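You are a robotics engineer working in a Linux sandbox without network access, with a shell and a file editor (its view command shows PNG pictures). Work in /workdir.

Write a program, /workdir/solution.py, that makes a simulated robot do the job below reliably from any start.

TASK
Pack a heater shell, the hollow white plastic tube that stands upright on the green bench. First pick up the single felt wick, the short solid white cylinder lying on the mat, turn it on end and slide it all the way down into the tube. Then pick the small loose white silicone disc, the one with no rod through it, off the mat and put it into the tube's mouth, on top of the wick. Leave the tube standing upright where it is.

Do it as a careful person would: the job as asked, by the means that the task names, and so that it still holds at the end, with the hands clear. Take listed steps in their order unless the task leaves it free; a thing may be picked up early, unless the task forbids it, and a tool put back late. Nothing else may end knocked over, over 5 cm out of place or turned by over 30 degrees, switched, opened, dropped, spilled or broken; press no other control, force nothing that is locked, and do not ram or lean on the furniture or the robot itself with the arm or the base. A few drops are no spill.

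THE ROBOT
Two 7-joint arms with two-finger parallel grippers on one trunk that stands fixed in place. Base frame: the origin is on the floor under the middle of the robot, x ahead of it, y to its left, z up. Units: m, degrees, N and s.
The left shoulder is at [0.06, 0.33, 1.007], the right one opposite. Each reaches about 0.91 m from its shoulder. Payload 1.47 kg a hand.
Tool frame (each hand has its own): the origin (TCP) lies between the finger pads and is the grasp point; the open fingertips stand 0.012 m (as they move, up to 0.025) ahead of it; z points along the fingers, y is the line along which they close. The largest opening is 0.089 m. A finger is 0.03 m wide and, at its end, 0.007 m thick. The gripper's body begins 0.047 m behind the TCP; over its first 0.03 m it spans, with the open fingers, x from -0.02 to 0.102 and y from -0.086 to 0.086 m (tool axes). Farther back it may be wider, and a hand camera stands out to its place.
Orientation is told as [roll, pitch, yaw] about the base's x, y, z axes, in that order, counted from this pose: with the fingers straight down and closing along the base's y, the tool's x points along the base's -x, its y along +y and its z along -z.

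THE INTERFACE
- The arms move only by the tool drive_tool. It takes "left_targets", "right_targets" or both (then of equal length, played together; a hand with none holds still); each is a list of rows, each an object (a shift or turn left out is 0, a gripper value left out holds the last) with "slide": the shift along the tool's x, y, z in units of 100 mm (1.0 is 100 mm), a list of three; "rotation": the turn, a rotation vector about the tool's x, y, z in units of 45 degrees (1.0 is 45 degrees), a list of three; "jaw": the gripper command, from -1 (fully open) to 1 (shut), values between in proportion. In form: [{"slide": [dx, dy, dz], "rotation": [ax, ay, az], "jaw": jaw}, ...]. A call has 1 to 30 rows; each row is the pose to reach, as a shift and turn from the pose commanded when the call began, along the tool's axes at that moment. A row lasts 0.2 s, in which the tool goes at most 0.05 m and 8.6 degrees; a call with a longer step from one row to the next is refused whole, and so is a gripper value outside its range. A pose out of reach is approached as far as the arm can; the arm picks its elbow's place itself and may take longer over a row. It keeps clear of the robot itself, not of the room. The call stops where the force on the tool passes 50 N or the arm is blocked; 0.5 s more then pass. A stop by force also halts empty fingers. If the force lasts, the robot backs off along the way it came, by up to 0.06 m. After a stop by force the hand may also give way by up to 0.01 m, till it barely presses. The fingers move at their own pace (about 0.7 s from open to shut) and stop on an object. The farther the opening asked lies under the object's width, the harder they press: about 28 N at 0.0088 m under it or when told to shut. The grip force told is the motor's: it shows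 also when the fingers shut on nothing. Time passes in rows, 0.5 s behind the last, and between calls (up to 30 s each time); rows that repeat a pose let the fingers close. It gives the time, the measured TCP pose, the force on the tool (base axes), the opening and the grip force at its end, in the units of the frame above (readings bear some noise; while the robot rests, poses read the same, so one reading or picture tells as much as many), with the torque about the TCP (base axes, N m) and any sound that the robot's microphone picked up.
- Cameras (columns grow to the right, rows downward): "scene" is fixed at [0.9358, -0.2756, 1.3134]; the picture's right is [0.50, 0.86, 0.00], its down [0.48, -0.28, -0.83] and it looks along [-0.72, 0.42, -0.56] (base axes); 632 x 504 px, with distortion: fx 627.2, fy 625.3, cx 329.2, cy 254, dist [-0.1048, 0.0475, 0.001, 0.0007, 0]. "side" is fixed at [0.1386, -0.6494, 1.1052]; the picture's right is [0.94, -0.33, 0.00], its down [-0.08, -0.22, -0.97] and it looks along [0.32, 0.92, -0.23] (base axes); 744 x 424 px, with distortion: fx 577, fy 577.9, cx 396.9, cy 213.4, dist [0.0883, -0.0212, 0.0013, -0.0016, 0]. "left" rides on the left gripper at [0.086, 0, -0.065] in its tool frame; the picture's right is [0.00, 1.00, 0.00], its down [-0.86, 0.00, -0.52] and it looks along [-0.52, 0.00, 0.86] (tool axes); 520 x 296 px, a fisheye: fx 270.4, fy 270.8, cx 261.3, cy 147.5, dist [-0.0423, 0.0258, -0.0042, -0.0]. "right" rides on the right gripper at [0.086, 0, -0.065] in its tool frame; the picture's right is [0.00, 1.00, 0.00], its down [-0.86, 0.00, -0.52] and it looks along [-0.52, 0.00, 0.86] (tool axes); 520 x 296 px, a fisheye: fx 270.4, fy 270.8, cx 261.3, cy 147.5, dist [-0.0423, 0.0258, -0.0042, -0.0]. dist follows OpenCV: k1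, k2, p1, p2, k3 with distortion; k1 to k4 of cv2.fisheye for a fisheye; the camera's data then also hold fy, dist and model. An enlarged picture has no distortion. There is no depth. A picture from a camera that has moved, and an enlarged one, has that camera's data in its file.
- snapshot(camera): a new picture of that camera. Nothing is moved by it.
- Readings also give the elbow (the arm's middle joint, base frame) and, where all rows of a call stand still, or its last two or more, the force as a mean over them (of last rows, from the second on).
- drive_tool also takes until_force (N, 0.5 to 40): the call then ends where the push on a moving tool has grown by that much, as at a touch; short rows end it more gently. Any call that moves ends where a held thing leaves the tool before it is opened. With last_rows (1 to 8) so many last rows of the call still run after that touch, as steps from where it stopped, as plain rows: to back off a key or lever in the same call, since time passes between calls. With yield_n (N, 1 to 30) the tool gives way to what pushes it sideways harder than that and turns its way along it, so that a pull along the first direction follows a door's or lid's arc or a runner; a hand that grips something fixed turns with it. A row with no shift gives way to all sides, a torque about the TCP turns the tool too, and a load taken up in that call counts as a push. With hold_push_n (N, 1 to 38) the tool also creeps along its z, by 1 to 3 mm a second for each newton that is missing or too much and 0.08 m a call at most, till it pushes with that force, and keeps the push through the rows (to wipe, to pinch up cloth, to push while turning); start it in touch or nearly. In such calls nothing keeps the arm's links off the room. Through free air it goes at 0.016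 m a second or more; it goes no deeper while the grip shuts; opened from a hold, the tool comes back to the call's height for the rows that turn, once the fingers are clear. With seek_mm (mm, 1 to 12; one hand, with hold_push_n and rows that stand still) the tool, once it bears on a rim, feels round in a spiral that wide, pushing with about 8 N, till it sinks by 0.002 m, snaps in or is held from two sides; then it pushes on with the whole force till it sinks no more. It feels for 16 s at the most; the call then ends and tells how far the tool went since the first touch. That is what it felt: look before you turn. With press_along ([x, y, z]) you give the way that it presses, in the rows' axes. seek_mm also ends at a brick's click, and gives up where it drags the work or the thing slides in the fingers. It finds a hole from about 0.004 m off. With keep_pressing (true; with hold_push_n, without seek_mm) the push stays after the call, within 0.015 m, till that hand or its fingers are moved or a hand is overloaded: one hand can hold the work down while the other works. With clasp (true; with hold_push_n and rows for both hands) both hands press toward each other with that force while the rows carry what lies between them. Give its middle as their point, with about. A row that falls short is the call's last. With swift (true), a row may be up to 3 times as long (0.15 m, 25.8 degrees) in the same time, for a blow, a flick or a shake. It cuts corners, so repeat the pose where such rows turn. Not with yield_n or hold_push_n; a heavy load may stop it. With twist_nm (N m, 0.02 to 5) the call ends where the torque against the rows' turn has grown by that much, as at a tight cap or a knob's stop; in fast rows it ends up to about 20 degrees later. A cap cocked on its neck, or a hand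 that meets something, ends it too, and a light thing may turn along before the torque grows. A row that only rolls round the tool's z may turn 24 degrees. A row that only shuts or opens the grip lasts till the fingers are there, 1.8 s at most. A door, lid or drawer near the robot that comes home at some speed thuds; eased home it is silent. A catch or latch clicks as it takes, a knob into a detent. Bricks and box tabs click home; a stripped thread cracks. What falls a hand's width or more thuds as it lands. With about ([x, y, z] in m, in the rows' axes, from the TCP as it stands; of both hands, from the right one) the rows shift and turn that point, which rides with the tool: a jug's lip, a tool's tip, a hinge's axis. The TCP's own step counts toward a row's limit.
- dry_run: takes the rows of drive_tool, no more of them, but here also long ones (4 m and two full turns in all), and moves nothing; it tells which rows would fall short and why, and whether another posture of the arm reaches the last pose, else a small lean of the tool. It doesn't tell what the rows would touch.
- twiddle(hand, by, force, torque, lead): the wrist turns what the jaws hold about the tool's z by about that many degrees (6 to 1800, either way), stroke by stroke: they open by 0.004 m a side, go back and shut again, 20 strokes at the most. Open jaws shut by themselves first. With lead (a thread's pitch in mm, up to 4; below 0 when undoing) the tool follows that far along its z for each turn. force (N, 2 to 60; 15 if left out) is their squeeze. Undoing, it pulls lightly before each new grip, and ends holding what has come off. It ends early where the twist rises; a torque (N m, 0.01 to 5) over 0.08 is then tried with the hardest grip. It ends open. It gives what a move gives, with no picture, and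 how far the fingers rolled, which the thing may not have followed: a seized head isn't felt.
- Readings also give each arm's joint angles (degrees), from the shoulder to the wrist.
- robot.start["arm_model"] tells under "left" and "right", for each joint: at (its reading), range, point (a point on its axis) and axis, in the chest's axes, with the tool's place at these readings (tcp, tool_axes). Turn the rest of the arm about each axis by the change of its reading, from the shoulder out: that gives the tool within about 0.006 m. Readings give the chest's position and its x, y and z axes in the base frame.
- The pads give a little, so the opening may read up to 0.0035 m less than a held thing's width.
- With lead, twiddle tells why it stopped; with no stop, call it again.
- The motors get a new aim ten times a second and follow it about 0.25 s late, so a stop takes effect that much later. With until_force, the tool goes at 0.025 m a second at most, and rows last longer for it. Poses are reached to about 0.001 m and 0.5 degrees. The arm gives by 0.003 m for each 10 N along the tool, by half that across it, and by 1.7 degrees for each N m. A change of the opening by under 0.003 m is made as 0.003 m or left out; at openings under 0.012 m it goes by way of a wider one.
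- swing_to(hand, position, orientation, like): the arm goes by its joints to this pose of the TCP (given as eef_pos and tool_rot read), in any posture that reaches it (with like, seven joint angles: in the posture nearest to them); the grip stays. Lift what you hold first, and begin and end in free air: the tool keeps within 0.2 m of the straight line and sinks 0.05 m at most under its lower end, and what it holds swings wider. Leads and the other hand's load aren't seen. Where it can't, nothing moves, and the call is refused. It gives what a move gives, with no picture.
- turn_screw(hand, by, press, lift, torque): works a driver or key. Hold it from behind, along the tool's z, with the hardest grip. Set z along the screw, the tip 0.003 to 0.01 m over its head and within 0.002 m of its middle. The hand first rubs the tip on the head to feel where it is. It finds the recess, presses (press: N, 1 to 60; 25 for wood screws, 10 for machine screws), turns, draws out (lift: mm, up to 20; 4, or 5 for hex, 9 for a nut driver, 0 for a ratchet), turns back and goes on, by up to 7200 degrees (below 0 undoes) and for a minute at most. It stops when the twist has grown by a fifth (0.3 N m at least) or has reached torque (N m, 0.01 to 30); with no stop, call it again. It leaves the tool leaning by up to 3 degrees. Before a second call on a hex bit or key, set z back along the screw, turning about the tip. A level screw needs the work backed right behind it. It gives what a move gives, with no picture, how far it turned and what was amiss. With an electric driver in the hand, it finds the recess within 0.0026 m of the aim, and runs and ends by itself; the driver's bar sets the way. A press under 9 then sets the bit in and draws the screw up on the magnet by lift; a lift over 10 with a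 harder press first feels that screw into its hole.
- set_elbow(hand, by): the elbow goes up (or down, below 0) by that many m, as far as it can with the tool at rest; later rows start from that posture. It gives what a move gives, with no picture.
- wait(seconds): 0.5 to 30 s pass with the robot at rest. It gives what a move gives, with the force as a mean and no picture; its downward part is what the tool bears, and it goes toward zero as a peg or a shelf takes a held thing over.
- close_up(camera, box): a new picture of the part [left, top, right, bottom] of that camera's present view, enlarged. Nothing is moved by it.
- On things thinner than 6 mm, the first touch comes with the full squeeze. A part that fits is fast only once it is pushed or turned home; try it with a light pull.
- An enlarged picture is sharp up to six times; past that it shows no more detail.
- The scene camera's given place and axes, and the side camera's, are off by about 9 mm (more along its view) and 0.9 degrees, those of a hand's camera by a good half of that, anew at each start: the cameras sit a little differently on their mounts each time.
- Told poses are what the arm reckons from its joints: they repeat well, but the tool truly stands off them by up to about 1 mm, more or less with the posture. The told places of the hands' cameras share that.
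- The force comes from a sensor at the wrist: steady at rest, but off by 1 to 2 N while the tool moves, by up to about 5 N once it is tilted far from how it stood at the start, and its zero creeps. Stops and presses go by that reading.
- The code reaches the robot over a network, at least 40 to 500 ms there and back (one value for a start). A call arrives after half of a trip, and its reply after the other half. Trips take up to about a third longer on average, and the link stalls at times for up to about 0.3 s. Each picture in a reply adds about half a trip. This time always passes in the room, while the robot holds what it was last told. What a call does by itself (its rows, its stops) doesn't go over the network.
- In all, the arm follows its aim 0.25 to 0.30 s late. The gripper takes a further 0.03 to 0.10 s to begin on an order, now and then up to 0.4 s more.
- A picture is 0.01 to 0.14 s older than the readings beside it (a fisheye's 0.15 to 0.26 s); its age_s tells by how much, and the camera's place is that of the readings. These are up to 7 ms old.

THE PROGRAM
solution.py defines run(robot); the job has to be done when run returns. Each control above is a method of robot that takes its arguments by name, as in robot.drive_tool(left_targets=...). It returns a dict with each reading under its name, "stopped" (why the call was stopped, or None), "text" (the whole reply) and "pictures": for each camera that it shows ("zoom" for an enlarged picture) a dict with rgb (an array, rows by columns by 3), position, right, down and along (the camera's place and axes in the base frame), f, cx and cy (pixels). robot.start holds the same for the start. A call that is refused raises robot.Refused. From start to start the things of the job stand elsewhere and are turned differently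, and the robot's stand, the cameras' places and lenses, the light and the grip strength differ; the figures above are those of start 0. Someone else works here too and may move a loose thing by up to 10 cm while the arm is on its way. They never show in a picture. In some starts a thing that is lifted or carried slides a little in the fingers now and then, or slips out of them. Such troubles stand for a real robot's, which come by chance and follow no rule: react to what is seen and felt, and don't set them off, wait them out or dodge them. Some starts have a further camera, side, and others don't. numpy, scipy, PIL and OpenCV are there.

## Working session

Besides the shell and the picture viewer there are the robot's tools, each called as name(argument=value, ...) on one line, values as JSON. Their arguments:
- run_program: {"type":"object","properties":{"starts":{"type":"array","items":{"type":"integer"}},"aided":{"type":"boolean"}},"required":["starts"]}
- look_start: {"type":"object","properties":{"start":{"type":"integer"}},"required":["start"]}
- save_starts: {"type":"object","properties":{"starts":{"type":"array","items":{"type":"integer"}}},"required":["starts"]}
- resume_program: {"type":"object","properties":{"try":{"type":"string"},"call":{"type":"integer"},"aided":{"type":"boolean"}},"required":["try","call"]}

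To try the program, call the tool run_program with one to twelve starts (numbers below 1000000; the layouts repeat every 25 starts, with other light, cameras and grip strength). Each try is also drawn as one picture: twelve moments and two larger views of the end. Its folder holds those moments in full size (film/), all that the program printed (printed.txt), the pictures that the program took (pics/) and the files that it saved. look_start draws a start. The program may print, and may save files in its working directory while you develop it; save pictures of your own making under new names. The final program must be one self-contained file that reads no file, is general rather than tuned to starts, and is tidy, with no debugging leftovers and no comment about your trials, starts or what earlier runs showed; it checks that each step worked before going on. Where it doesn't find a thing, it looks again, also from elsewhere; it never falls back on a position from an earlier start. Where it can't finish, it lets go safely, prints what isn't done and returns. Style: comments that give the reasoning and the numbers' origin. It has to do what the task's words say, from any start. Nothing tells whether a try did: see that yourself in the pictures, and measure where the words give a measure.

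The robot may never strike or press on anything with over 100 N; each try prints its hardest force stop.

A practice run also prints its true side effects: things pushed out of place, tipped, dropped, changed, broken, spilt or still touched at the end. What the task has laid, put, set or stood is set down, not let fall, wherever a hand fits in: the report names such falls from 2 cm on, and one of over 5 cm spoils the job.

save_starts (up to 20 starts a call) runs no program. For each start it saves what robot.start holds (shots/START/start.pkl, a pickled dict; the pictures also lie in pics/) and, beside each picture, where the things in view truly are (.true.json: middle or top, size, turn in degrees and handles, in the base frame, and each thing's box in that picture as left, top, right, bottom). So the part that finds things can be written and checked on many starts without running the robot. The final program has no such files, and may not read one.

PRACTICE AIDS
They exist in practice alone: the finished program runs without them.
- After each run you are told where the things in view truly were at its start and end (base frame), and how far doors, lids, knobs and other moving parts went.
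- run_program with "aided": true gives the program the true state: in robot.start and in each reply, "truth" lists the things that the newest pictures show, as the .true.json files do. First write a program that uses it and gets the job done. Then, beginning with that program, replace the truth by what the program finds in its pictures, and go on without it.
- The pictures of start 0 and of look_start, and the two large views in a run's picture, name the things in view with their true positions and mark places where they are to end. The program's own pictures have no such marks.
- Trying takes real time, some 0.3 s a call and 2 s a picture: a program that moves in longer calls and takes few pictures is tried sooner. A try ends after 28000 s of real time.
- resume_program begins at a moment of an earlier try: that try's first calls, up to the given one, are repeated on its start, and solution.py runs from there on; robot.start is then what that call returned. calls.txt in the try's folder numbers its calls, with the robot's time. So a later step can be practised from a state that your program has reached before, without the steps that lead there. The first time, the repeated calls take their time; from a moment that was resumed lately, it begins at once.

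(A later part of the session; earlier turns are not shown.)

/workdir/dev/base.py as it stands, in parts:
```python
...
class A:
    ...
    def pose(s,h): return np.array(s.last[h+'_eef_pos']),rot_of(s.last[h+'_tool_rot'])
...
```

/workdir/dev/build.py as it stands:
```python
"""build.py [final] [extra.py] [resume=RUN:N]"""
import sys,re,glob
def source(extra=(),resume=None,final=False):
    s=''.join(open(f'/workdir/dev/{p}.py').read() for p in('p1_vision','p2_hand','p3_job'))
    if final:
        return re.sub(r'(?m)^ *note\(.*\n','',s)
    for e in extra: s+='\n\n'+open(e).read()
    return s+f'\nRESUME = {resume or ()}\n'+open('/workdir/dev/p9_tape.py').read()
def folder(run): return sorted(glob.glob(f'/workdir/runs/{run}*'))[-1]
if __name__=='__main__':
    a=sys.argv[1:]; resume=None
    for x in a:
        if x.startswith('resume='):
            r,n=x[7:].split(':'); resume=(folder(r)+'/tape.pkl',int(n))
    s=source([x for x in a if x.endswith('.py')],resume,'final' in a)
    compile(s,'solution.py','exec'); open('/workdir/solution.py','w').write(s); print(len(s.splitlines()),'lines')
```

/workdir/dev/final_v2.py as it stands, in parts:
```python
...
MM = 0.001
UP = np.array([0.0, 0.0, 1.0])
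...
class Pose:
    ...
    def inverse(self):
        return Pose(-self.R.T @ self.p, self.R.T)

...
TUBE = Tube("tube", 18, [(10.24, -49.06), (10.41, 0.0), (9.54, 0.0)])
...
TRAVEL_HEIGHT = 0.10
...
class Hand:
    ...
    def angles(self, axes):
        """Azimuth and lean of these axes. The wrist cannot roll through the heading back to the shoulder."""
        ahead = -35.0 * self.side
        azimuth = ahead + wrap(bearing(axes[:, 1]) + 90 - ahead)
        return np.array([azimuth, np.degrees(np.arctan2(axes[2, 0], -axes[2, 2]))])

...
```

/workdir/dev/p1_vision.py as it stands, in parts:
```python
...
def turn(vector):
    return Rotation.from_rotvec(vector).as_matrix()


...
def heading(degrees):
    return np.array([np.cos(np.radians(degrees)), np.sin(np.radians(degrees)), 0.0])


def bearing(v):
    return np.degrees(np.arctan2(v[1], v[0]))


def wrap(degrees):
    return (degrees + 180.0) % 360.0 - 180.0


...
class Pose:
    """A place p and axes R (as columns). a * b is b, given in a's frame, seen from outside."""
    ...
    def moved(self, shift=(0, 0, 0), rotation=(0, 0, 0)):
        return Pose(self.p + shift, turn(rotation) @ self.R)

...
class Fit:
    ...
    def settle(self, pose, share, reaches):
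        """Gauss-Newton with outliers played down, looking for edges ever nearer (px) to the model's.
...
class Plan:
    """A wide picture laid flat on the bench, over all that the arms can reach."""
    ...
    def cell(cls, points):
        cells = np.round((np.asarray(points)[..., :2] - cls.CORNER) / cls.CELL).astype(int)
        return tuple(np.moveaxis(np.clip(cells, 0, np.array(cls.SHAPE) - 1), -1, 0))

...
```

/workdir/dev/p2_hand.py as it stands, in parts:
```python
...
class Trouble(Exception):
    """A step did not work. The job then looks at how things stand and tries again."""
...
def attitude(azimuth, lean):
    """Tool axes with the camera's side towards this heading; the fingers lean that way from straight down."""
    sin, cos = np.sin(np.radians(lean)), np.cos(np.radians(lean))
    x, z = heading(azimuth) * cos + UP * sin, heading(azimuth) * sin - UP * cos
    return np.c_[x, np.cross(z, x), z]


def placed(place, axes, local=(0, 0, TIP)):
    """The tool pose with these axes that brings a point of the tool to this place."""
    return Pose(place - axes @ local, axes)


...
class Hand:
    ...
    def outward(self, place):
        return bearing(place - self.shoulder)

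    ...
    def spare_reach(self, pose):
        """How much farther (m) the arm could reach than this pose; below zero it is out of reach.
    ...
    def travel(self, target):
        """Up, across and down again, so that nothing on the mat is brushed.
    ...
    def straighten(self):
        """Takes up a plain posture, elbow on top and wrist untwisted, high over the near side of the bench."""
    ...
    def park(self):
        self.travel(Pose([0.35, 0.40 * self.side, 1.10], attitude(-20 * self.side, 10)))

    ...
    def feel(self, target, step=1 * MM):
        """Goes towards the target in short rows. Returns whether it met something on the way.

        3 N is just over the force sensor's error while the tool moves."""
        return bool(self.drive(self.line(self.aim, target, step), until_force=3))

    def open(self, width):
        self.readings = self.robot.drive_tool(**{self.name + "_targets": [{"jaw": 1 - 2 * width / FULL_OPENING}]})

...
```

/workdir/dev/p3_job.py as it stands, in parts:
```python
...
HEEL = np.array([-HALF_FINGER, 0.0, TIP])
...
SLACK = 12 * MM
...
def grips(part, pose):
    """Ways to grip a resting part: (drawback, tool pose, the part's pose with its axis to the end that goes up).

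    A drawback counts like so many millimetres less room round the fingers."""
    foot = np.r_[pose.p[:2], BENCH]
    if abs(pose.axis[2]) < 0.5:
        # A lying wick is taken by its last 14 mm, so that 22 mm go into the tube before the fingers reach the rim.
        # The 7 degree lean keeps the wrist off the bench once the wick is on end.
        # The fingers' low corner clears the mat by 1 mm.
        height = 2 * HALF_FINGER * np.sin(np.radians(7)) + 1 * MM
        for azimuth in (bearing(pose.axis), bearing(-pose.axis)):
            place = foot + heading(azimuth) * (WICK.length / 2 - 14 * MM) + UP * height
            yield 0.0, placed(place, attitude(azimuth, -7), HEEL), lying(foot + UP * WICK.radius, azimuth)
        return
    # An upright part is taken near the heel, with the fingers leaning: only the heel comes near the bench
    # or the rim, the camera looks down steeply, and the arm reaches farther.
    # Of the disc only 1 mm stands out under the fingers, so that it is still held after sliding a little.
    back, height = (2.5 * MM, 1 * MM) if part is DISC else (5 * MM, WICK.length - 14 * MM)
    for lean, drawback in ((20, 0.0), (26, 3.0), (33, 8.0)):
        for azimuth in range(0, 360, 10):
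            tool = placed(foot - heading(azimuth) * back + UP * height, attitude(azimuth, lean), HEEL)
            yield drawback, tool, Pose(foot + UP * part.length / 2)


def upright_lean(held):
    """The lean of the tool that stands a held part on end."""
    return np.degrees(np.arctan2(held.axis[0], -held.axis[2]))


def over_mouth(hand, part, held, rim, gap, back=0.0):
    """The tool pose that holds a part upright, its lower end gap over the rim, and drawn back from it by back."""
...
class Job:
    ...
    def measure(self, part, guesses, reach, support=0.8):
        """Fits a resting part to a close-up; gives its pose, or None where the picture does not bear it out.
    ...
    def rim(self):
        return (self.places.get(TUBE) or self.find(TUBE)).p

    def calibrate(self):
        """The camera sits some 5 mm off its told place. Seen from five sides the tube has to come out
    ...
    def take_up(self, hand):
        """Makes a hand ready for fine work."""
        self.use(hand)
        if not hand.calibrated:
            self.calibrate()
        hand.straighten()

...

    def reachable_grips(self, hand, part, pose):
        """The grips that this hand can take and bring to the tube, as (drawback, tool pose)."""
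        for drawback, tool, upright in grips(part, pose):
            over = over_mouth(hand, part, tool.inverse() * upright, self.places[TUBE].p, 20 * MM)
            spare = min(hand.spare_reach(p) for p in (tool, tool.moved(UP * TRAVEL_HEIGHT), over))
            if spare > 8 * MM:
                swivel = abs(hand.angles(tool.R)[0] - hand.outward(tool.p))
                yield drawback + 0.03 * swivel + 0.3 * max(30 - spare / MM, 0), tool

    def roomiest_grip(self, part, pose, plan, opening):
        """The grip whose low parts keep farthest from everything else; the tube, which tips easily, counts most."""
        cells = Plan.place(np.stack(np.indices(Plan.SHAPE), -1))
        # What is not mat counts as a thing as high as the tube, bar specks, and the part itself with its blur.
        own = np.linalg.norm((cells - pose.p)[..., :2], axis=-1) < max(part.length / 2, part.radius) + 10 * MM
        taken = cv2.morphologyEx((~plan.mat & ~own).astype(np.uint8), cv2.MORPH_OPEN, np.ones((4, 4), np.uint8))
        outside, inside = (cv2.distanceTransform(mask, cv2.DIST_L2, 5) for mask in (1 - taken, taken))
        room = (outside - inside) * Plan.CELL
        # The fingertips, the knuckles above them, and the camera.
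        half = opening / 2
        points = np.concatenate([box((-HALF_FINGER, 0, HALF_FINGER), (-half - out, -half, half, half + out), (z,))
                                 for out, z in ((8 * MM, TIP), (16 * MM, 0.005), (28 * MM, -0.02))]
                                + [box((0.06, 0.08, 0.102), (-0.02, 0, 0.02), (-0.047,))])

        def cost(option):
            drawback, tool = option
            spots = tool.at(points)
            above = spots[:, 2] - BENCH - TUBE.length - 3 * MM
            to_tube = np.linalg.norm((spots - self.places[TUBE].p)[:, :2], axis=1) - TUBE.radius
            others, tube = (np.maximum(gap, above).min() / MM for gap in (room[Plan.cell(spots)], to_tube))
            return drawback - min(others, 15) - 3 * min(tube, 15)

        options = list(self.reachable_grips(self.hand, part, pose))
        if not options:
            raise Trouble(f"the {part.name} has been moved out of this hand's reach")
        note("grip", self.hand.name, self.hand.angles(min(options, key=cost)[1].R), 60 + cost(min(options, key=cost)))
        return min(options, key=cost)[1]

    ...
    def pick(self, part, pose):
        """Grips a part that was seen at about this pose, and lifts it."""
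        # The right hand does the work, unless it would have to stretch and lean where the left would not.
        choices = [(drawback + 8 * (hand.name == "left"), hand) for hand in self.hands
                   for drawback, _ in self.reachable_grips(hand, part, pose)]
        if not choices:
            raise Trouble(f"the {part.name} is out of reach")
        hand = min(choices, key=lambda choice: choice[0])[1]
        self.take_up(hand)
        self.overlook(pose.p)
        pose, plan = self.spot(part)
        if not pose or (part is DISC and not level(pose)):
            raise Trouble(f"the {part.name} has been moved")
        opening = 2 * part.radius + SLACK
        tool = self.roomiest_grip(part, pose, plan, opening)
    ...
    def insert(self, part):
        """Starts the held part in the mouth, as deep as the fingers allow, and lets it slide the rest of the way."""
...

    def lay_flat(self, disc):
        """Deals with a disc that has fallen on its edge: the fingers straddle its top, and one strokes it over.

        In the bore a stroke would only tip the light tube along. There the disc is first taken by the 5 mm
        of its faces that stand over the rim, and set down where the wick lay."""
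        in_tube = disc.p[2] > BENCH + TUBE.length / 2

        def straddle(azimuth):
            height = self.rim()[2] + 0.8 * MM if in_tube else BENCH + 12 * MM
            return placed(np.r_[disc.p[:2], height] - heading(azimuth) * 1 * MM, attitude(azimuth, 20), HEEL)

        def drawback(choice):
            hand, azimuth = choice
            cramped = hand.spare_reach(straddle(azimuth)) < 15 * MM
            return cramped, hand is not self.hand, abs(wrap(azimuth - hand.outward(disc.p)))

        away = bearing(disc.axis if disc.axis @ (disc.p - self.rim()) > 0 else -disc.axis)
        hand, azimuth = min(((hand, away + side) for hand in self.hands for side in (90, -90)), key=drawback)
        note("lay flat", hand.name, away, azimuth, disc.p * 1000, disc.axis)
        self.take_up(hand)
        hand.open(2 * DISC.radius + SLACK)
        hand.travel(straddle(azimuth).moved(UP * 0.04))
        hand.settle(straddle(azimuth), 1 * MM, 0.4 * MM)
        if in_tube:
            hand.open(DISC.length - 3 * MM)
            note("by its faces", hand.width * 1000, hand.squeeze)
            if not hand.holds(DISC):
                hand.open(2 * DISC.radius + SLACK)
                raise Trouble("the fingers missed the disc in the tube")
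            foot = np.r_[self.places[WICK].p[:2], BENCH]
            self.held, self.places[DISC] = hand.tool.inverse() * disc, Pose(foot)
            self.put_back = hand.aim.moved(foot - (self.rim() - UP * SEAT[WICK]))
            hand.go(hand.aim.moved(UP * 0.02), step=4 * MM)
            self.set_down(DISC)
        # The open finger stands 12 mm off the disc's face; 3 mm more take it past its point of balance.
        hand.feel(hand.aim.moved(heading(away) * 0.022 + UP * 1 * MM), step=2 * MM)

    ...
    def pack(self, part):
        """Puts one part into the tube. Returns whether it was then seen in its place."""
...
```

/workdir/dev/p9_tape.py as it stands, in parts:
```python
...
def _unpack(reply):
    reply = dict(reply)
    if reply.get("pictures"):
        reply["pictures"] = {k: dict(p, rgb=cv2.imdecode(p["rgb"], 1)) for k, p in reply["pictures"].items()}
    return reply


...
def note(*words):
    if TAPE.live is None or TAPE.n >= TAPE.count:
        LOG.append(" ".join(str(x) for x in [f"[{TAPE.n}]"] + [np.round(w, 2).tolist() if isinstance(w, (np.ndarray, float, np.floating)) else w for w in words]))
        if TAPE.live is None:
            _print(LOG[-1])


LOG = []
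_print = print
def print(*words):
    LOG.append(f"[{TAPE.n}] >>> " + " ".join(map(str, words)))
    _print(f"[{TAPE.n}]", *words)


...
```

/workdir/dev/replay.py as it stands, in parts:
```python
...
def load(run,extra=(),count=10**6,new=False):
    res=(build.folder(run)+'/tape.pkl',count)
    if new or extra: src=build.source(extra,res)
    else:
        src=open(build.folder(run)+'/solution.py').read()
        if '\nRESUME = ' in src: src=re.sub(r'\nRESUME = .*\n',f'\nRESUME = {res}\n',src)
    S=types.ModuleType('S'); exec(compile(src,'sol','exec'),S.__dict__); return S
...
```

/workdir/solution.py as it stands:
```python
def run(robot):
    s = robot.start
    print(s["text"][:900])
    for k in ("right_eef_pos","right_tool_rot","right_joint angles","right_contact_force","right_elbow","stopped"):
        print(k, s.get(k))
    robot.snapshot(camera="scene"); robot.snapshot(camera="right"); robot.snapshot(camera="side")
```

```bash
cd /workdir && mkdir -p dev/old9 && cp dev/p?_*.py dev/old9/ && python3 - <<'E'
p='dev/p3_job.py'; s=open(p).read()
def rep(a,b):
    global s
    assert s.count(a)==1,(s.count(a),a)
    s=s.replace(a,b)
rep('''    # or the rim, the camera looks down steeply, and the arm reaches farther.
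''','''    # or the rim, the camera looks down steeply, and the arm reaches farther. Only with little lean
    # do the fingers' backs stay off the tube when the part lies at its foot.
''')
rep('''((20, 0.0), (26, 3.0), (33, 8.0))''','''((20, 0.0), (26, 3.0), (33, 8.0), (10, 12.0))''')
rep('''def upright_lean(held):''','''def low_points(tool, opening):
    """Where the hand comes lowest: across the fingertips, across the knuckles above them, and at the camera."""
    half = opening / 2
    fingers = [box((-HALF_FINGER, 0, HALF_FINGER), (-half - out, -half, 0, half, half + out), (z,))
               for out, z in ((8 * MM, TIP), (16 * MM, 0.005), (28 * MM, -0.02))]
    return tool.at(np.concatenate(fingers + [box((0.06, 0.08, 0.102), (-0.02, 0, 0.02), (-0.047,))]))


def room(points, gaps):
    """The least room (mm; 15 is plenty) round points that have these level gaps to things as high as the tube."""
    return min(np.maximum(gaps, points[:, 2] - BENCH - TUBE.length - 3 * MM).min() / MM, 15)


def upright_lean(held):''')
a=s.index("        room = (outside - inside) * Plan.CELL"); b=s.index("        options = list(self.reachable_grips(self.hand, part, pose))")
s=s[:a]+'''        gaps = (outside - inside) * Plan.CELL

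        def cost(option):
            drawback, tool = option
            points = low_points(tool, opening)
            return drawback - room(points, gaps[Plan.cell(points)]) + self.crowding(points)

'''+s[b:]
rep('''    def roomiest_grip(self, part, pose, plan, opening):
        """The grip whose low parts keep farthest from everything else; the tube, which tips easily, counts most."""
''','''    def crowding(self, points):
        """The drawback of points near the tube. It tips easily, so room round it counts threefold."""
        return 3 * (15 - room(points, np.linalg.norm((points - self.rim())[:, :2], axis=1) - TUBE.radius))

    def roomiest_grip(self, part, pose, plan, opening):
        """The grip whose low parts keep farthest from everything else."""
''')
rep("60 + cost(min(options, key=cost))","15 + cost(min(options, key=cost))")
a=s.index("    def lay_flat(self, disc):"); b=s.index("        if in_tube:\n            hand.open(DISC.length")
s=s[:a]+'''    def lay_flat(self, disc):
        """Deals with a disc that has fallen on its edge: a fingertip strokes its top over, away from the tube.

        In the bore a stroke would only tip the light tube along. There the disc is first taken by the 5 mm
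        of its faces that stand over the rim, and set down where the wick lay."""
        in_tube = disc.p[2] > BENCH + TUBE.length / 2
        away = bearing(disc.axis if disc.axis @ (disc.p - self.rim()) > 0 else -disc.axis)
        opening = 2 * DISC.radius + SLACK if in_tube else 1 * MM

        def stance(azimuth):
            if in_tube:
                place = np.r_[disc.p[:2], self.rim()[2] + 0.8 * MM] - heading(azimuth) * 1 * MM
                return placed(place, attitude(azimuth, 20), HEEL)
            # The tube may be close, so the fingers are shut and tipped away from it by as much as they thicken
            # towards the knuckles. They stand 5 mm off the disc's face and reach 5 mm under its top.
            place = np.r_[disc.p[:2], BENCH + 14 * MM] - heading(away) * 15 * MM - heading(azimuth) * 4 * MM
            return placed(place, turn(heading(away + 90) * np.radians(22)) @ attitude(azimuth, 10), HEEL)

        def drawback(choice):
            hand, azimuth = choice
            tool, swivel = stance(azimuth), abs(wrap(azimuth - hand.outward(disc.p)))
            cramped = hand.spare_reach(tool) < 15 * MM
            return cramped, self.crowding(low_points(tool, opening)) + 8 * (hand is not self.hand) + 0.03 * swivel

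        hand, azimuth = min(((hand, away + side) for hand in self.hands for side in (90, -90)), key=drawback)
        note("lay flat", hand.name, away, azimuth, disc.p * 1000, disc.axis, "crowding", self.crowding(low_points(stance(azimuth), opening)))
        self.take_up(hand)
        hand.open(opening)
        tool = stance(azimuth)
        hand.travel(tool.moved(UP * 0.05))
        if hand.feel(tool.moved(UP * 3 * MM), step=5 * MM):
            raise Trouble("the fingers came down on something")
        hand.settle(tool, 1 * MM, 0.4 * MM)
'''+s[b:]
rep('''        # The open finger stands 12 mm off the disc's face; 3 mm more take it past its point of balance.
''','''        # The finger stands up to 12 mm off the disc's face, and 3 mm more take the disc past its point of balance.
''')
open(p,'w').write(s)
E
grep -n "def lay_flat" -A 52 dev/p3_job.py | tail -24; grep -n "def roomiest_grip" -B5 -A 22 dev/p3_job.py
```

```text
493-        hand.travel(tool.moved(UP * 0.05))
494-        if hand.feel(tool.moved(UP * 3 * MM), step=5 * MM):
495-            raise Trouble("the fingers came down on something")
496-        hand.settle(tool, 1 * MM, 0.4 * MM)
497-        if in_tube:
498-            hand.open(DISC.length - 3 * MM)
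499-            note("by its faces", hand.width * 1000, hand.squeeze)
500-            if not hand.holds(DISC):
501-                hand.open(2 * DISC.radius + SLACK)
502-                raise Trouble("the fingers missed the disc in the tube")
503-            foot = np.r_[self.places[WICK].p[:2], BENCH]
504-            self.held, self.places[DISC] = hand.tool.inverse() * disc, Pose(foot)
505-            self.put_back = hand.aim.moved(foot - (self.rim() - UP * SEAT[WICK]))
506-            hand.go(hand.aim.moved(UP * 0.02), step=4 * MM)
507-            self.set_down(DISC)
508-        # The finger stands up to 12 mm off the disc's face, and 3 mm more take the disc past its point of balance.
509-        hand.feel(hand.aim.moved(heading(away) * 0.022 + UP * 1 * MM), step=2 * MM)
510-
511-    # -------- putting it together
512-
513-    def set_down(self, part):
514-        """Sets what is still held down on the mat, and lets go of it."""
515-        hand = self.hand
516-        if self.held and hand.holds(part):
237-
238-    def crowding(self, points):
239-        """The drawback of points near the tube. It tips easily, so room round it counts threefold."""
240-        return 3 * (15 - room(points, np.linalg.norm((points - self.rim())[:, :2], axis=1) - TUBE.radius))
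241-
242:    def roomiest_grip(self, part, pose, plan, opening):
243-        """The grip whose low parts keep farthest from everything else."""
244-        cells = Plan.place(np.stack(np.indices(Plan.SHAPE), -1))
245-        # What is not mat counts as a thing as high as the tube, bar specks, and the part itself with its blur.
246-        own = np.linalg.norm((cells - pose.p)[..., :2], axis=-1) < max(part.length / 2, part.radius) + 10 * MM
247-        taken = cv2.morphologyEx((~plan.mat & ~own).astype(np.uint8), cv2.MORPH_OPEN, np.ones((4, 4), np.uint8))
248-        outside, inside = (cv2.distanceTransform(mask, cv2.DIST_L2, 5) for mask in (1 - taken, taken))
249-        gaps = (outside - inside) * Plan.CELL
250-
251-        def cost(option):
252-            drawback, tool = option
253-            points = low_points(tool, opening)
254-            return drawback - room(points, gaps[Plan.cell(points)]) + self.crowding(points)
255-
256-        options = list(self.reachable_grips(self.hand, part, pose))
257-        if not options:
258-            raise Trouble(f"the {part.name} has been moved out of this hand's reach")
259-        note("grip", self.hand.name, self.hand.angles(min(options, key=cost)[1].R), 15 + cost(min(options, key=cost)))
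260-        return min(options, key=cost)[1]
261-
262-    def grip_anew(self, part, tool, reach, support):
263-        """Measures the part once more. Gives the grip that is most like tool, and the part's pose."""
264-        seen = self.measure(part, [self.places[part]], reach, support)
```

```bash
cd /workdir && cat > dev/x8.py <<'E'
# test only: resumed with the disc on its edge on the mat; the tube is set near it before the stroke and before the pick
import json, pickle
def move_tube(job, target):
    hand = job.hand
    hand.open(0.04)
    rim = job.rim()
    hand.travel(placed(rim + UP * 0.05, attitude(hand.outward(rim), 8)))
    rim = job.measure(TUBE, [Pose(rim)], 10 * MM).p
    tool = placed(rim - UP * 0.016, attitude(hand.outward(rim), 0))
    hand.travel(tool.moved(UP * 0.03)); hand.settle(tool, 0.7 * MM); hand.open(0.019)
    shift = np.r_[(target - rim)[:2], 0]
    hand.go(tool.moved(UP * 0.024), step=0.01); hand.go(tool.moved(shift + UP * 0.024), step=0.01)
    hand.settle(tool.moved(shift + UP * 1 * MM), 0.7 * MM); hand.feel(tool.moved(shift - UP * 1 * MM))
    hand.open(0.04); hand.go(hand.aim.moved(UP * 0.04), step=0.01)
    job.places[TUBE] = Pose(rim + shift)
    hand.travel(placed(job.rim() + UP * 0.05, attitude(hand.outward(rim), 8)))
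    job.places[TUBE] = Pose(job.measure(TUBE, [job.places[TUBE]], 10 * MM).p)
    print("tube set at", (job.rim() * 1000).round(1))
def run(robot):
    todo = json.load(open("/tmp/todo.json")); d1, t1, d2, t2 = todo.pop(0); json.dump(todo, open("/tmp/todo.json", "w"))
    print("config", d1, t1, d2, t2)
    first = _unpack(pickle.load(open("/workdir/runs/040_start453/tape.pkl", "rb"))[0][2])
    now = robot.start; robot.start = first
    job = Job(robot)
    for h in job.hands:
        h.readings = now; h.aim = h.tool
    job.hand = job.hands[0]
    job.places[TUBE] = Pose([0.651, 0.085, 0.8]); job.calibrate(); job.hand.straighten()
    job.lifted = {WICK, DISC}; job.places[WICK] = Pose([0.544, 0.05, 0.758]); job.places[DISC] = Pose([0.61, 0.08, 0.758])
    lay, pick, once = job.lay_flat, job.pick, set()
    def lay_flat(disc):
        if d1 and 1 not in once:
            once.add(1)
            way = bearing(disc.axis if disc.axis @ (disc.p - job.rim()) < 0 else -disc.axis)
            move_tube(job, disc.p + heading(way + t1) * d1 * MM)
            return
        lay(disc)
    def pick2(part, pose):
        if d2 and 2 not in once:
            once.add(2)
            move_tube(job, pose.p + heading(t2) * d2 * MM)
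            return
        pick(part, pose)
    job.lay_flat, job.pick = lay_flat, pick2
    print("result", job.pack(DISC), (job.rim() * 1000).round(1)); job.hand.park()
    for l in list(LOG):
        if any(w in l for w in ("lay flat", "grip", "measure disc", "in hand", "entered", "] rim")): _print(l[:150])
E
echo '[[0,0,22,30],[33,0,26,200],[33,45,30,120],[33,90,21,290],[33,-45,24,70]]' > /tmp/todo.json; python3 dev/build.py dev/x8.py
```

```text
1275 lines
```

resume_program(try="039_start453", call=143)

```text
start 453: the program crashed; ended at 335 s after 91 calls; force stops 0; side effects: none; picture: runs/044_start453/film.png
truly, at the start (base frame, m): fibre wick middle [0.544, 0.05, 0.758], turned 45.0 degrees; first shell bore top [0.651, 0.085, 0.752], turned -45.0 degrees; plastic shell middle [0.651, 0.085, 0.775], turned -45.0 degrees; sleeve tub lid middle [0.743, 0.247, 0.798], turned -44.0 degrees; sleeve tub middle [0.743, 0.247, 0.775], turned -44.0 degrees
truly, at the end (base frame, m): fibre wick middle [0.619, 0.089, 0.77], turned 172.0 degrees; first shell bore top [0.62, 0.089, 0.752], turned -45.0 degrees; plastic shell middle [0.62, 0.089, 0.775], turned -45.0 degrees; sleeve tub lid middle [0.743, 0.247, 0.798], turned -44.0 degrees; sleeve tub middle [0.743, 0.247, 0.775], turned -44.0 degrees; finished heater unit middle [0.941, -0.026, 0.757], turned 45.0 degrees; finished heater unit middle [0.968, 0.005, 0.757], turned 49.0 degrees; finished heater unit middle [0.998, 0.037, 0.757], turned 42.0 degrees; finished heater unit middle [1.023, 0.066, 0.757], turned 44.0 degrees; plastic shell middle [0.775, 0.486, 0.869], turned 45.0 degrees; middle third small parts cabinet drawer middle [0.943, 0.38, 0.887], slid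 to 0.0 (shut 0.0, open 0.125); middle second small parts cabinet drawer middle [0.874, 0.448, 0.887], slid to 0.0 (shut 0.0, open 0.125); bottom third small parts cabinet drawer middle [0.943, 0.38, 0.79], slid to 0.0 (shut 0.0, open 0.125)
truly, parts that move: middle third small parts cabinet drawer slides from 0 (shut) to 125 (open) mm: 0 at the start, 0 to 0 on the way, 0 at the end; bottom third small parts cabinet drawer slides from 0 (shut) to 125 (open) mm: 0 at the start, 0 to 0 on the way, 0 at the end; middle second small parts cabinet drawer slides from 0 (shut) to 125 (open) mm: 0 at the start, 0 to 0 on the way, 0 at the end; middle right small parts cabinet drawer slides from 0 (shut) to 125 (open) mm: 0 at the start, 0 to 0 on the way, 0 at the end; top third small parts cabinet drawer slides from 0 (shut) to 125 (open) mm: 0 at the start, 0 to 0 on the way, 0 at the end; bottom second small parts cabinet drawer slides from 0 (shut) to 125 (open) mm: 0 at the start, 0 to 0 on the way, 0 at the end; bottom right small parts cabinet drawer slides from 0 (shut) to 125 (open) mm: 0 at the start, 0 to 0 on the way, 0 at the end
[0] config 0 0 22 30
[91] tube set at [618.8  88.8 799.9]
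Traceback (most recent call last):
  File "solution.py", line 1271, in run
    _run(TAPE)
    ~~~~^^^^^^
  File "solution.py", line 1183, in run
    print("result", job.pack(DISC), (job.rim() * 1000).round(1)); job.hand.park()
                    ~~~~~~~~^^^^^^
  File "solution.py", line 1117, in pack
    self.insert(part)
    ~~~~~~~~~~~^^^^^^
  File "solution.py", line 987, in insert
    self.approach(part)
    ~~~~~~~~~~~~~^^^^^^
  File "solution.py", line 945, in approach
    self.hand.travel(self.over(part, 18 * MM, 0.10 if upright_lean(self.held) > 45 else 0.05))
                                                      ~~~~~~~~~~~~^^^^^^^^^^^
  File "solution.py", line 652, in upright_lean
    return np.degrees(np.arctan2(held.axis[0], -held.axis[2]))
                                 ^^^^^^^^^
AttributeError: 'NoneType' object has no attribute 'axis'
```

```bash
cd /workdir && sed -i 's/^            return$/            raise Trouble("test")/' dev/x8.py && echo '[[0,0,22,30],[33,0,26,200],[33,45,30,120],[33,90,21,290],[33,-45,24,70]]' > /tmp/todo.json; python3 dev/build.py dev/x8.py; grep -E "lay flat|measure disc|settle" runs/044_start453/log.txt
```

```text
1275 lines
[40] measure disc [610.83, 79.11, 758.21] [0.99, 0.13, 0.0] 1.0
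[40] lay flat right -172.48 -262.48 [610.83, 79.11, 758.21] [0.99, 0.13, 0.0] crowding 24.32
[47] settle [0.47, 0.07, 0.24]
[73] measure disc [599.44, 77.88, 751.87] [-0.01, 0.0, 1.0] 1.0
[80] settle [-0.02, -0.06, 0.57]
[85] settle [0.07, -0.09, -0.13]
```

resume_program(try="039_start453", call=143)

```text
start 453: the program ran to its end; ended at 552 s after 251 calls; force stops 0; side effects: none; picture: runs/045_start453/film.png
truly, at the start (base frame, m): fibre wick middle [0.544, 0.05, 0.758], turned 45.0 degrees; first shell bore top [0.651, 0.085, 0.752], turned -45.0 degrees; plastic shell middle [0.651, 0.085, 0.775], turned -45.0 degrees; sleeve tub lid middle [0.743, 0.247, 0.798], turned -44.0 degrees; sleeve tub middle [0.743, 0.247, 0.775], turned -44.0 degrees
truly, at the end (base frame, m): fibre wick middle [0.619, 0.091, 0.77], turned 174.0 degrees; first shell bore top [0.62, 0.091, 0.752], turned -45.0 degrees; silicone disc middle [0.6, 0.079, 0.753], turned 23.0 degrees
truly, parts that move: middle third small parts cabinet drawer slides from 0 (shut) to 125 (open) mm: 0 at the start, 0 to 0 on the way, 0 at the end; middle right small parts cabinet drawer slides from 0 (shut) to 125 (open) mm: 0 at the start, 0 to 0 on the way, 0 at the end; bottom third small parts cabinet drawer slides from 0 (shut) to 125 (open) mm: 0 at the start, 0 to 0 on the way, 0 at the end; middle second small parts cabinet drawer slides from 0 (shut) to 125 (open) mm: 0 at the start, 0 to 0 on the way, 0 at the end; bottom right small parts cabinet drawer slides from 0 (shut) to 125 (open) mm: 0 at the start, 0 to 0 on the way, 0 at the end; bottom second small parts cabinet drawer slides from 0 (shut) to 125 (open) mm: 0 at the start, 0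 to 0 on the way, 0 at the end; top third small parts cabinet drawer slides from 0 (shut) to 125 (open) mm: 0 at the start, 0 to 0 on the way, 0 at the end
[0] config 0 0 22 30
[95] tube set at [618.8  89.8 799.8]
[95] While packing the disc: test
[128] While packing the disc: the right arm stopped: the pose was not reached
[161] While packing the disc: the right arm stopped: the pose was not reached
[194] While packing the disc: the right arm stopped: the pose was not reached
[195] While packing the disc: the right arm stopped: the pose was not reached
[228] While packing the disc: the right arm stopped: the pose was not reached
[229] While packing the disc: the right arm stopped: the pose was not reached
[250] result False [619.4  90.5 800.2]
[40] measure disc [610.83, 79.35, 758.26] [0.99, 0.13, 0.0] 1.0
[40] lay flat right -172.48 -262.48 [610.83, 79.35, 758.26] [0.99, 0.13, 0.0] crowding 24.13
[77] measure disc [599.66, 77.87, 751.92] [-0.0, -0.0, 1.0] 1.0
[120] measure disc [599.57, 77.68, 751.86] [-0.03, 0.03, 1.0] 1.0
[126] measure disc [599.45, 77.86, 751.96] [0.01, 0.02, 1.0] 1.0
[126] grip right [50.0, 20.0] 76.59
[153] measure disc [599.46, 77.8, 751.77] [-0.0, 0.03, 1.0] 1.0
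[159] measure disc [599.73, 77.7, 751.89] [-0.0, 0.04, 1.0] 1.0
[159] grip right [50.0, 20.0] 77.98
[186] measure disc [599.69, 77.57, 751.79] [-0.01, 0.02, 1.0] 1.0
[192] measure disc [599.66, 77.65, 752.05] [-0.03, 0.06, 1.0] 1.0
[192] grip right [50.0, 20.0] 78.24
[220] measure disc [599.22, 77.54, 751.81] [0.01, 0.03, 1.0] 1.0
[226] measure disc [599.34, 77.47, 752.02] [-0.01, 0.03, 1.0] 1.0
[226] grip right [50.0, 20.0] 78.15
```

resume_program(try="039_start453", call=143)

```text
start 453: the program ran to its end; ended at 558 s after 256 calls; force stops 0; side effects: kit shell was pushed out of place; picture: runs/046_start453/film.png
truly, at the start (base frame, m): fibre wick middle [0.544, 0.05, 0.758], turned 45.0 degrees; first shell bore top [0.651, 0.085, 0.752], turned -45.0 degrees; plastic shell middle [0.651, 0.085, 0.775], turned -45.0 degrees; sleeve tub lid middle [0.743, 0.247, 0.798], turned -44.0 degrees; sleeve tub middle [0.743, 0.247, 0.775], turned -44.0 degrees
truly, at the end (base frame, m): fibre wick middle [0.574, 0.069, 0.77], turned 174.0 degrees; first shell bore top [0.575, 0.069, 0.752], turned -44.0 degrees; silicone disc middle [0.575, 0.069, 0.791], turned 176.0 degrees
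truly, parts that move: middle third small parts cabinet drawer slides from 0 (shut) to 125 (open) mm: 0 at the start, 0 to 0 on the way, 0 at the end; middle right small parts cabinet drawer slides from 0 (shut) to 125 (open) mm: 0 at the start, 0 to 0 on the way, 0 at the end; bottom third small parts cabinet drawer slides from 0 (shut) to 125 (open) mm: 0 at the start, 0 to 0 on the way, 0 at the end; middle second small parts cabinet drawer slides from 0 (shut) to 125 (open) mm: 0 at the start, 0 to 0 on the way, 0 at the end; bottom right small parts cabinet drawer slides from 0 (shut) to 125 (open) mm: 0 at the start, 0 to 0 on the way, 0 at the end; bottom second small parts cabinet drawer slides from 0 (shut) to 125 (open) mm: 0 at the start, 0 to 0 on the way, 0 at the end
[0] config 33 0 26 200
[58] tube set at [644.   83.4 799.5]
[58] While packing the disc: test
[136] tube set at [574.8  69.2 799.1]
[136] While packing the disc: test
[182] While packing the disc: the right arm stopped: stopped in row 9 (right hand): the held thing left the tool; the commanded pose is now the measured one
[255] result True [574.1  68.7 798.9]
[40] measure disc [611.15, 79.54, 758.24] [0.99, 0.13, 0.01] 1.0
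[83] measure disc [611.27, 79.86, 758.23] [0.99, 0.13, 0.01] 1.0
[83] lay flat right -172.53 -262.53 [611.27, 79.86, 758.23] [0.99, 0.13, 0.01] crowding 44.21
[118] measure disc [599.55, 78.09, 751.84] [-0.0, 0.0, 1.0] 1.0
[161] measure disc [599.76, 77.95, 751.79] [-0.01, 0.02, 1.0] 1.0
[167] measure disc [599.82, 78.36, 751.7] [-0.02, 0.01, 1.0] 1.0
[167] grip right [10.0, 10.0] 50.4
[171] measure disc [598.86, 78.83, 752.34] [-0.0, 0.01, 1.0] 0.99
[177] measure disc [598.82, 79.0, 752.32] [-0.0, 0.01, 1.0] 1.0
[180] gripped 17.0 10.8
[207] measure disc [543.99, 40.73, 751.15] [-0.0, 0.01, 1.0] 1.0
[213] measure disc [543.96, 40.54, 751.65] [-0.02, 0.02, 1.0] 1.0
[213] grip right [-100.0, 10.0] 16.12
[218] measure disc [543.04, 41.2, 751.7] [0.01, 0.0, 1.0] 1.0
[224] measure disc [543.2, 41.08, 751.58] [0.01, 0.01, 1.0] 1.0
[227] gripped 17.7 10.6
[232] in hand [-11.52, -0.21, 25.12] 9.71 1.0
[233] rim [-0.21, -0.01, 0.21] 1.0 part at [-38.46, -29.41, 16.37]
[237] in hand [-11.48, -0.22, 25.1] 9.71 1.0
[238] rim [-0.03, -0.03, -0.03] 0.97 part at [0.38, -0.44, 12.69]
[243] in hand [-11.4, -0.23, 25.03] 9.64 1.0
[246] in hand [-11.58, -0.23, 25.2] 9.48 1.0
[246] entered 0.92 of 1.94 None off 0.43 [0.9, 0.6, 2.1] squeeze 10.9 10.8
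[247] rim [-0.71, 0.13, -0.15] 0.32 part at [0.35, 0.11, -0.79]
```

```bash
cd /workdir && python3 - <<'E'
p='dev/p3_job.py'; s=open(p).read()
def rep(a,b):
    global s
    assert s.count(a)==1,(s.count(a),a)
    s=s.replace(a,b)
a=s.index("    def reachable_grips(self"); b=s.index("    def roomiest_grip(")
s=s[:a]+'''    def crowding(self, tool, opening):
        """The drawback of coming near the tube. It tips easily, so room round it counts threefold.

        The hand's outline is drawn a few millimetres too wide; an overlap of 5 mm would surely be a hit."""
        points = low_points(tool, opening)
        clear = room(points, np.linalg.norm((points - self.rim())[:, :2], axis=1) - TUBE.radius)
        return 3 * (15 - clear) if clear > -5 else np.inf

    def reachable_grips(self, hand, part, pose):
        """The grips that this hand can take clear of the tube and then bring to it, as (drawback, tool pose)."""
        for drawback, tool, upright in grips(part, pose):
            over = over_mouth(hand, part, tool.inverse() * upright, self.rim(), 20 * MM)
            spare = min(hand.spare_reach(p) for p in (tool, tool.moved(UP * TRAVEL_HEIGHT), over))
            drawback += self.crowding(tool, 2 * part.radius + SLACK)
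            if spare > 8 * MM and drawback < np.inf:
                swivel = abs(hand.angles(tool.R)[0] - hand.outward(tool.p))
                yield drawback + 0.03 * swivel + 0.3 * max(30 - spare / MM, 0), tool

'''+s[b:]
rep("return drawback - room(points, gaps[Plan.cell(points)]) + self.crowding(points)","return drawback - room(points, gaps[Plan.cell(points)])")
rep('''            cramped = hand.spare_reach(tool) < 15 * MM
            return cramped, self.crowding(low_points(tool, opening)) + 8 * (hand is not self.hand) + 0.03 * swivel

        hand, azimuth = min(((hand, away + side) for hand in self.hands for side in (90, -90)), key=drawback)
''','''            if hand.spare_reach(tool) < 8 * MM:
                return np.inf
            return (0 if in_tube else self.crowding(tool, opening)) + 8 * (hand is not self.hand) + 0.03 * swivel

        hand, azimuth = min(((hand, away + side) for hand in self.hands for side in (90, -90)), key=drawback)
        if drawback((hand, azimuth)) == np.inf:
            raise Trouble("the disc stands on its edge where no hand gets at it")
''')
rep('self.crowding(low_points(stance(azimuth), opening)))','drawback((hand, azimuth)))')
rep('''raise Trouble(f"the {part.name} is out of reach")''','''raise Trouble(f"the {part.name} is out of reach or too close to the tube")''')
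rep('''        # The right hand does the work, unless it would have to stretch and lean where the left would not.''',
    '''        # The right hand does the work, unless it would have to stretch or crowd the tube where the left would not.''')
open(p,'w').write(s)
E
cat > /tmp/choice.py <<'E'
import sys,glob,pickle,json,numpy as np; sys.path.insert(0,'/workdir/dev')
import build
def load(src):
    g={'note':lambda *a:None}; exec(src,g); return g
new=load(build.source(final=True)); old=load(open('/workdir/dev/final_v2.py').read())
class R:
    Refused=RuntimeError
seen=set()
for d in sorted(glob.glob('/workdir/runs/03[08]*')+glob.glob('/workdir/runs/02*')):
    try: log=open(d+'/log.txt').read().splitlines(); 
    except: continue
    n=int(d.split('start')[1])%25
    if n in seen: continue
    def first(w):
        for l in log:
            if f'measure {w} ' in l:
                import re
                a=re.findall(r'\[([^\[\]]*,[^\[\]]*)\] ',l); 
                if float(l.split()[-1])>0.8: return np.array(eval(a[0]))/1000,np.array(eval(a[1]))
    t,w,dd=first('tube'),first('wick'),first('disc')
    if not(t and w and dd): continue
    seen.add(n)
    st=pickle.load(open(d+'/tape.pkl','rb'))[0][2]
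    R.start=st; out=[]
    for g in (old,new):
        j=g['Job'](R); j.places[g['TUBE']]=g['Pose'](np.r_[t[0][:2],0.8]); r=[]
        for part,pose in ((g['WICK'],g['lying'](w[0],g['bearing'](w[1]))),(g['DISC'],g['Pose'](dd[0]))):
            c=sorted(((db+8*(h.name=='left'),h.name,tuple(h.angles(tool.R).round())) for h in j.hands for db,tool in j.reachable_grips(h,part,pose)))
            r.append((c[0][1],round(c[0][0],1),[int(x) for x in c[0][2]]))
        out.append(r)
    print(n,*out,'' if [x[0] for x in out[0]]==[x[0] for x in out[1]] else 'CHANGED')
print(len(seen))
E
python3 /tmp/choice.py
```

```text
0 [('right', np.float64(2.6), [-45, -7]), ('right', np.float64(0.1), [30, 20])] [('right', np.float64(2.6), [-45, -7]), ('right', np.float64(0.1), [30, 20])] 
1 [('right', np.float64(2.4), [-45, -7]), ('right', np.float64(0.0), [10, 20])] [('right', np.float64(2.4), [-45, -7]), ('right', np.float64(0.0), [10, 20])] 
13 [('right', np.float64(2.2), [93, -7]), ('right', np.float64(0.0), [20, 20])] [('right', np.float64(2.2), [93, -7]), ('right', np.float64(0.0), [20, 20])] 
18 [('right', np.float64(2.2), [-45, -7]), ('right', np.float64(0.1), [10, 20])] [('right', np.float64(2.2), [-45, -7]), ('right', np.float64(0.1), [10, 20])] 
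19 [('right', np.float64(2.5), [-45, -7]), ('right', np.float64(0.0), [30, 20])] [('right', np.float64(2.5), [-45, -7]), ('right', np.float64(0.0), [30, 20])] 
20 [('right', np.float64(2.6), [-45, -7]), ('right', np.float64(0.0), [10, 20])] [('right', np.float64(2.6), [-45, -7]), ('right', np.float64(0.0), [10, 20])] 
22 [('right', np.float64(2.4), [-45, -7]), ('right', np.float64(0.1), [10, 20])] [('right', np.float64(2.4), [-45, -7]), ('right', np.float64(0.1), [10, 20])] 
23 [('right', np.float64(2.4), [-45, -7]), ('right', np.float64(0.1), [10, 20])] [('right', np.float64(2.4), [-45, -7]), ('right', np.float64(0.1), [10, 20])] 
24 [('right', np.float64(2.4), [-45, -7]), ('right', np.float64(0.0), [30, 20])] [('right', np.float64(2.4), [-45, -7]), ('right', np.float64(0.0), [30, 20])] 
11 [('right', np.float64(2.4), [-45, -7]), ('right', np.float64(0.1), [20, 20])] [('right', np.float64(2.4), [-45, -7]), ('right', np.float64(0.1), [20, 20])] 
17 [('right', np.float64(2.6), [-45, -7]), ('left', np.float64(8.1), [-10, 20])] [('right', np.float64(2.6), [-45, -7]), ('left', np.float64(8.1), [-10, 20])] 
2 [('right', np.float64(2.2), [-45, -7]), ('right', np.float64(0.1), [30, 20])] [('right', np.float64(2.2), [-45, -7]), ('right', np.float64(0.1), [30, 20])] 
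5 [('right', np.float64(2.5), [-45, -7]), ('right', np.float64(0.0), [40, 20])] [('right', np.float64(2.5), [-45, -7]), ('right', np.float64(0.0), [40, 20])] 
16 [('right', np.float64(2.4), [-45, -7]), ('right', np.float64(0.0), [40, 20])] [('right', np.float64(2.4), [-45, -7]), ('right', np.float64(1.5), [90, 20])] 
21 [('right', np.float64(2.4), [-45, -7]), ('right', np.float64(0.1), [30, 20])] [('right', np.float64(2.4), [-45, -7]), ('right', np.float64(0.1), [30, 20])] 
4 [('right', np.float64(2.6), [-45, -7]), ('right', np.float64(0.1), [30, 20])] [('right', np.float64(2.6), [-45, -7]), ('right', np.float64(0.1), [30, 20])] 
6 [('right', np.float64(2.6), [-45, -7]), ('right', np.float64(3.1), [30, 26])] [('right', np.float64(2.6), [-45, -7]), ('right', np.float64(3.1), [30, 26])] 
7 [('right', np.float64(2.4), [-45, -7]), ('right', np.float64(0.0), [40, 20])] [('right', np.float64(2.4), [-45, -7]), ('right', np.float64(0.6), [60, 20])] 
15 [('right', np.float64(2.3), [-45, -7]), ('right', np.float64(0.1), [40, 20])] [('right', np.float64(2.3), [-45, -7]), ('right', np.float64(0.1), [40, 20])] 
8 [('right', np.float64(2.4), [-45, -7]), ('right', np.float64(0.1), [40, 20])] [('right', np.float64(2.4), [-45, -7]), ('right', np.float64(0.1), [40, 20])] 
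10 [('right', np.float64(2.4), [-45, -7]), ('right', np.float64(0.1), [10, 20])] [('right', np.float64(2.4), [-45, -7]), ('right', np.float64(0.1), [10, 20])] 
21
```

```bash
cd /workdir && echo '[[0,0,22,30],[34,45,30,120],[33,90,21,290],[34,-45,24,70]]' > /tmp/todo.json; sed -i 's/"measure disc", //; s/, "\] rim"//' dev/x8.py; python3 dev/build.py dev/x8.py
```

```text
1283 lines
```

resume_program(try="039_start453", call=143)

```text
start 453: the program ran to its end; ended at 550 s after 251 calls; force stops 0; side effects: none; picture: runs/047_start453/film.png
truly, at the start (base frame, m): fibre wick middle [0.544, 0.05, 0.758], turned 45.0 degrees; first shell bore top [0.651, 0.085, 0.752], turned -45.0 degrees; plastic shell middle [0.651, 0.085, 0.775], turned -45.0 degrees; sleeve tub lid middle [0.743, 0.247, 0.798], turned -44.0 degrees; sleeve tub middle [0.743, 0.247, 0.775], turned -44.0 degrees
truly, at the end (base frame, m): fibre wick middle [0.619, 0.09, 0.77], turned 173.0 degrees; first shell bore top [0.619, 0.089, 0.752], turned -45.0 degrees; silicone disc middle [0.6, 0.079, 0.753], turned 23.0 degrees
truly, parts that move: middle third small parts cabinet drawer slides from 0 (shut) to 125 (open) mm: 0 at the start, 0 to 0 on the way, 0 at the end; middle right small parts cabinet drawer slides from 0 (shut) to 125 (open) mm: 0 at the start, 0 to 0 on the way, 0 at the end; bottom third small parts cabinet drawer slides from 0 (shut) to 125 (open) mm: 0 at the start, 0 to 0 on the way, 0 at the end; top third small parts cabinet drawer slides from 0 (shut) to 125 (open) mm: 0 at the start, 0 to 0 on the way, 0 at the end; middle second small parts cabinet drawer slides from 0 (shut) to 125 (open) mm: 0 at the start, 0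 to 0 on the way, 0 at the end; bottom right small parts cabinet drawer slides from 0 (shut) to 125 (open) mm: 0 at the start, 0 to 0 on the way, 0 at the end; bottom second small parts cabinet drawer slides from 0 (shut) to 125 (open) mm: 0 at the start, 0 to 0 on the way, 0 at the end
[0] config 0 0 22 30
[91] tube set at [618.   89.  799.7]
[91] While packing the disc: test
[126] While packing the disc: the disc has been moved
[159] While packing the disc: the right arm stopped: the pose was not reached
[160] While packing the disc: the right arm stopped: the pose was not reached
[195] While packing the disc: the disc has been moved
[228] While packing the disc: the right arm stopped: the pose was not reached
[229] While packing the disc: the right arm stopped: the pose was not reached
[250] result False [618.2  88.9 799.8]
[40] lay flat right -172.44 -262.44 [610.13, 80.09, 758.15] [0.99, 0.13, 0.0] crowding 25.41
[122] grip right [10.0, 20.0] 79.4
[157] grip right [10.0, 20.0] 79.72
[191] grip right [10.0, 26.0] 78.67
[226] grip right [10.0, 20.0] 79.33
```

resume_program(try="039_start453", call=143)

```text
start 453: the program ran to its end; ended at 521 s after 224 calls; force stops 0; side effects: kit shell was pushed out of place; picture: runs/048_start453/film.png
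truly, at the start (base frame, m): fibre wick middle [0.544, 0.05, 0.758], turned 45.0 degrees; first shell bore top [0.651, 0.085, 0.752], turned -45.0 degrees; plastic shell middle [0.651, 0.085, 0.775], turned -45.0 degrees; sleeve tub lid middle [0.743, 0.247, 0.798], turned -44.0 degrees; sleeve tub middle [0.743, 0.247, 0.775], turned -44.0 degrees
truly, at the end (base frame, m): fibre wick middle [0.585, 0.105, 0.77], turned 174.0 degrees; first shell bore top [0.586, 0.104, 0.752], turned -42.0 degrees; silicone disc middle [0.586, 0.105, 0.791], turned 133.0 degrees
truly, parts that move: middle third small parts cabinet drawer slides from 0 (shut) to 125 (open) mm: 0 at the start, 0 to 0 on the way, 0 at the end; middle right small parts cabinet drawer slides from 0 (shut) to 125 (open) mm: 0 at the start, 0 to 0 on the way, 0 at the end; bottom third small parts cabinet drawer slides from 0 (shut) to 125 (open) mm: 0 at the start, 0 to 0 on the way, 0 at the end; top third small parts cabinet drawer slides from 0 (shut) to 125 (open) mm: 0 at the start, 0 to 0 on the way, 0 at the end; middle second small parts cabinet drawer slides from 0 (shut) to 125 (open) mm: 0 at the start, 0 to 0 on the way, 0 at the end; bottom right small parts cabinet drawer slides from 0 (shut) to 125 (open) mm: 0 at the start, 0 to 0 on the way, 0 at the end; bottom second small parts cabinet drawer slides from 0 (shut) to 125 (open) mm: 0 at the start, 0 to 0 on the way, 0 at the end
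[0] config 34 45 30 120
[61] While packing the disc: the right arm stopped: the pose was not reached
[142] tube set at [584.7 103.9 799.7]
[142] While packing the disc: test
[223] result True [584.9 104.  799.5]
[86] lay flat right -172.32 -82.32 [610.5, 79.96, 758.11] [0.99, 0.13, 0.01] crowding 27.19
[173] grip right [-70.0, 10.0] 41.68
[186] gripped 17.7 10.5
[190] in hand [-12.42, -0.18, 23.96] 10.01 1.0
[195] in hand [-12.57, -0.15, 24.07] 10.22 0.98
[201] in hand [-12.5, -0.18, 24.06] 10.02 0.98
[204] in hand [-12.34, -0.16, 23.88] 9.97 1.0
[204] entered 0.64 of 1.2 None off 0.82 [0.6, 0.2, -0.5] squeeze 10.6 10.6
[208] in hand [-12.53, -0.18, 24.08] 10.11 0.98
[212] in hand [-12.44, -0.15, 23.97] 10.05 1.0
[215] in hand [-13.0, -0.17, 24.49] 10.36 0.98
[215] entered 1.43 of 1.11 None off 0.41 [0.5, 0.1, -0.1] squeeze 10.5 10.4
```

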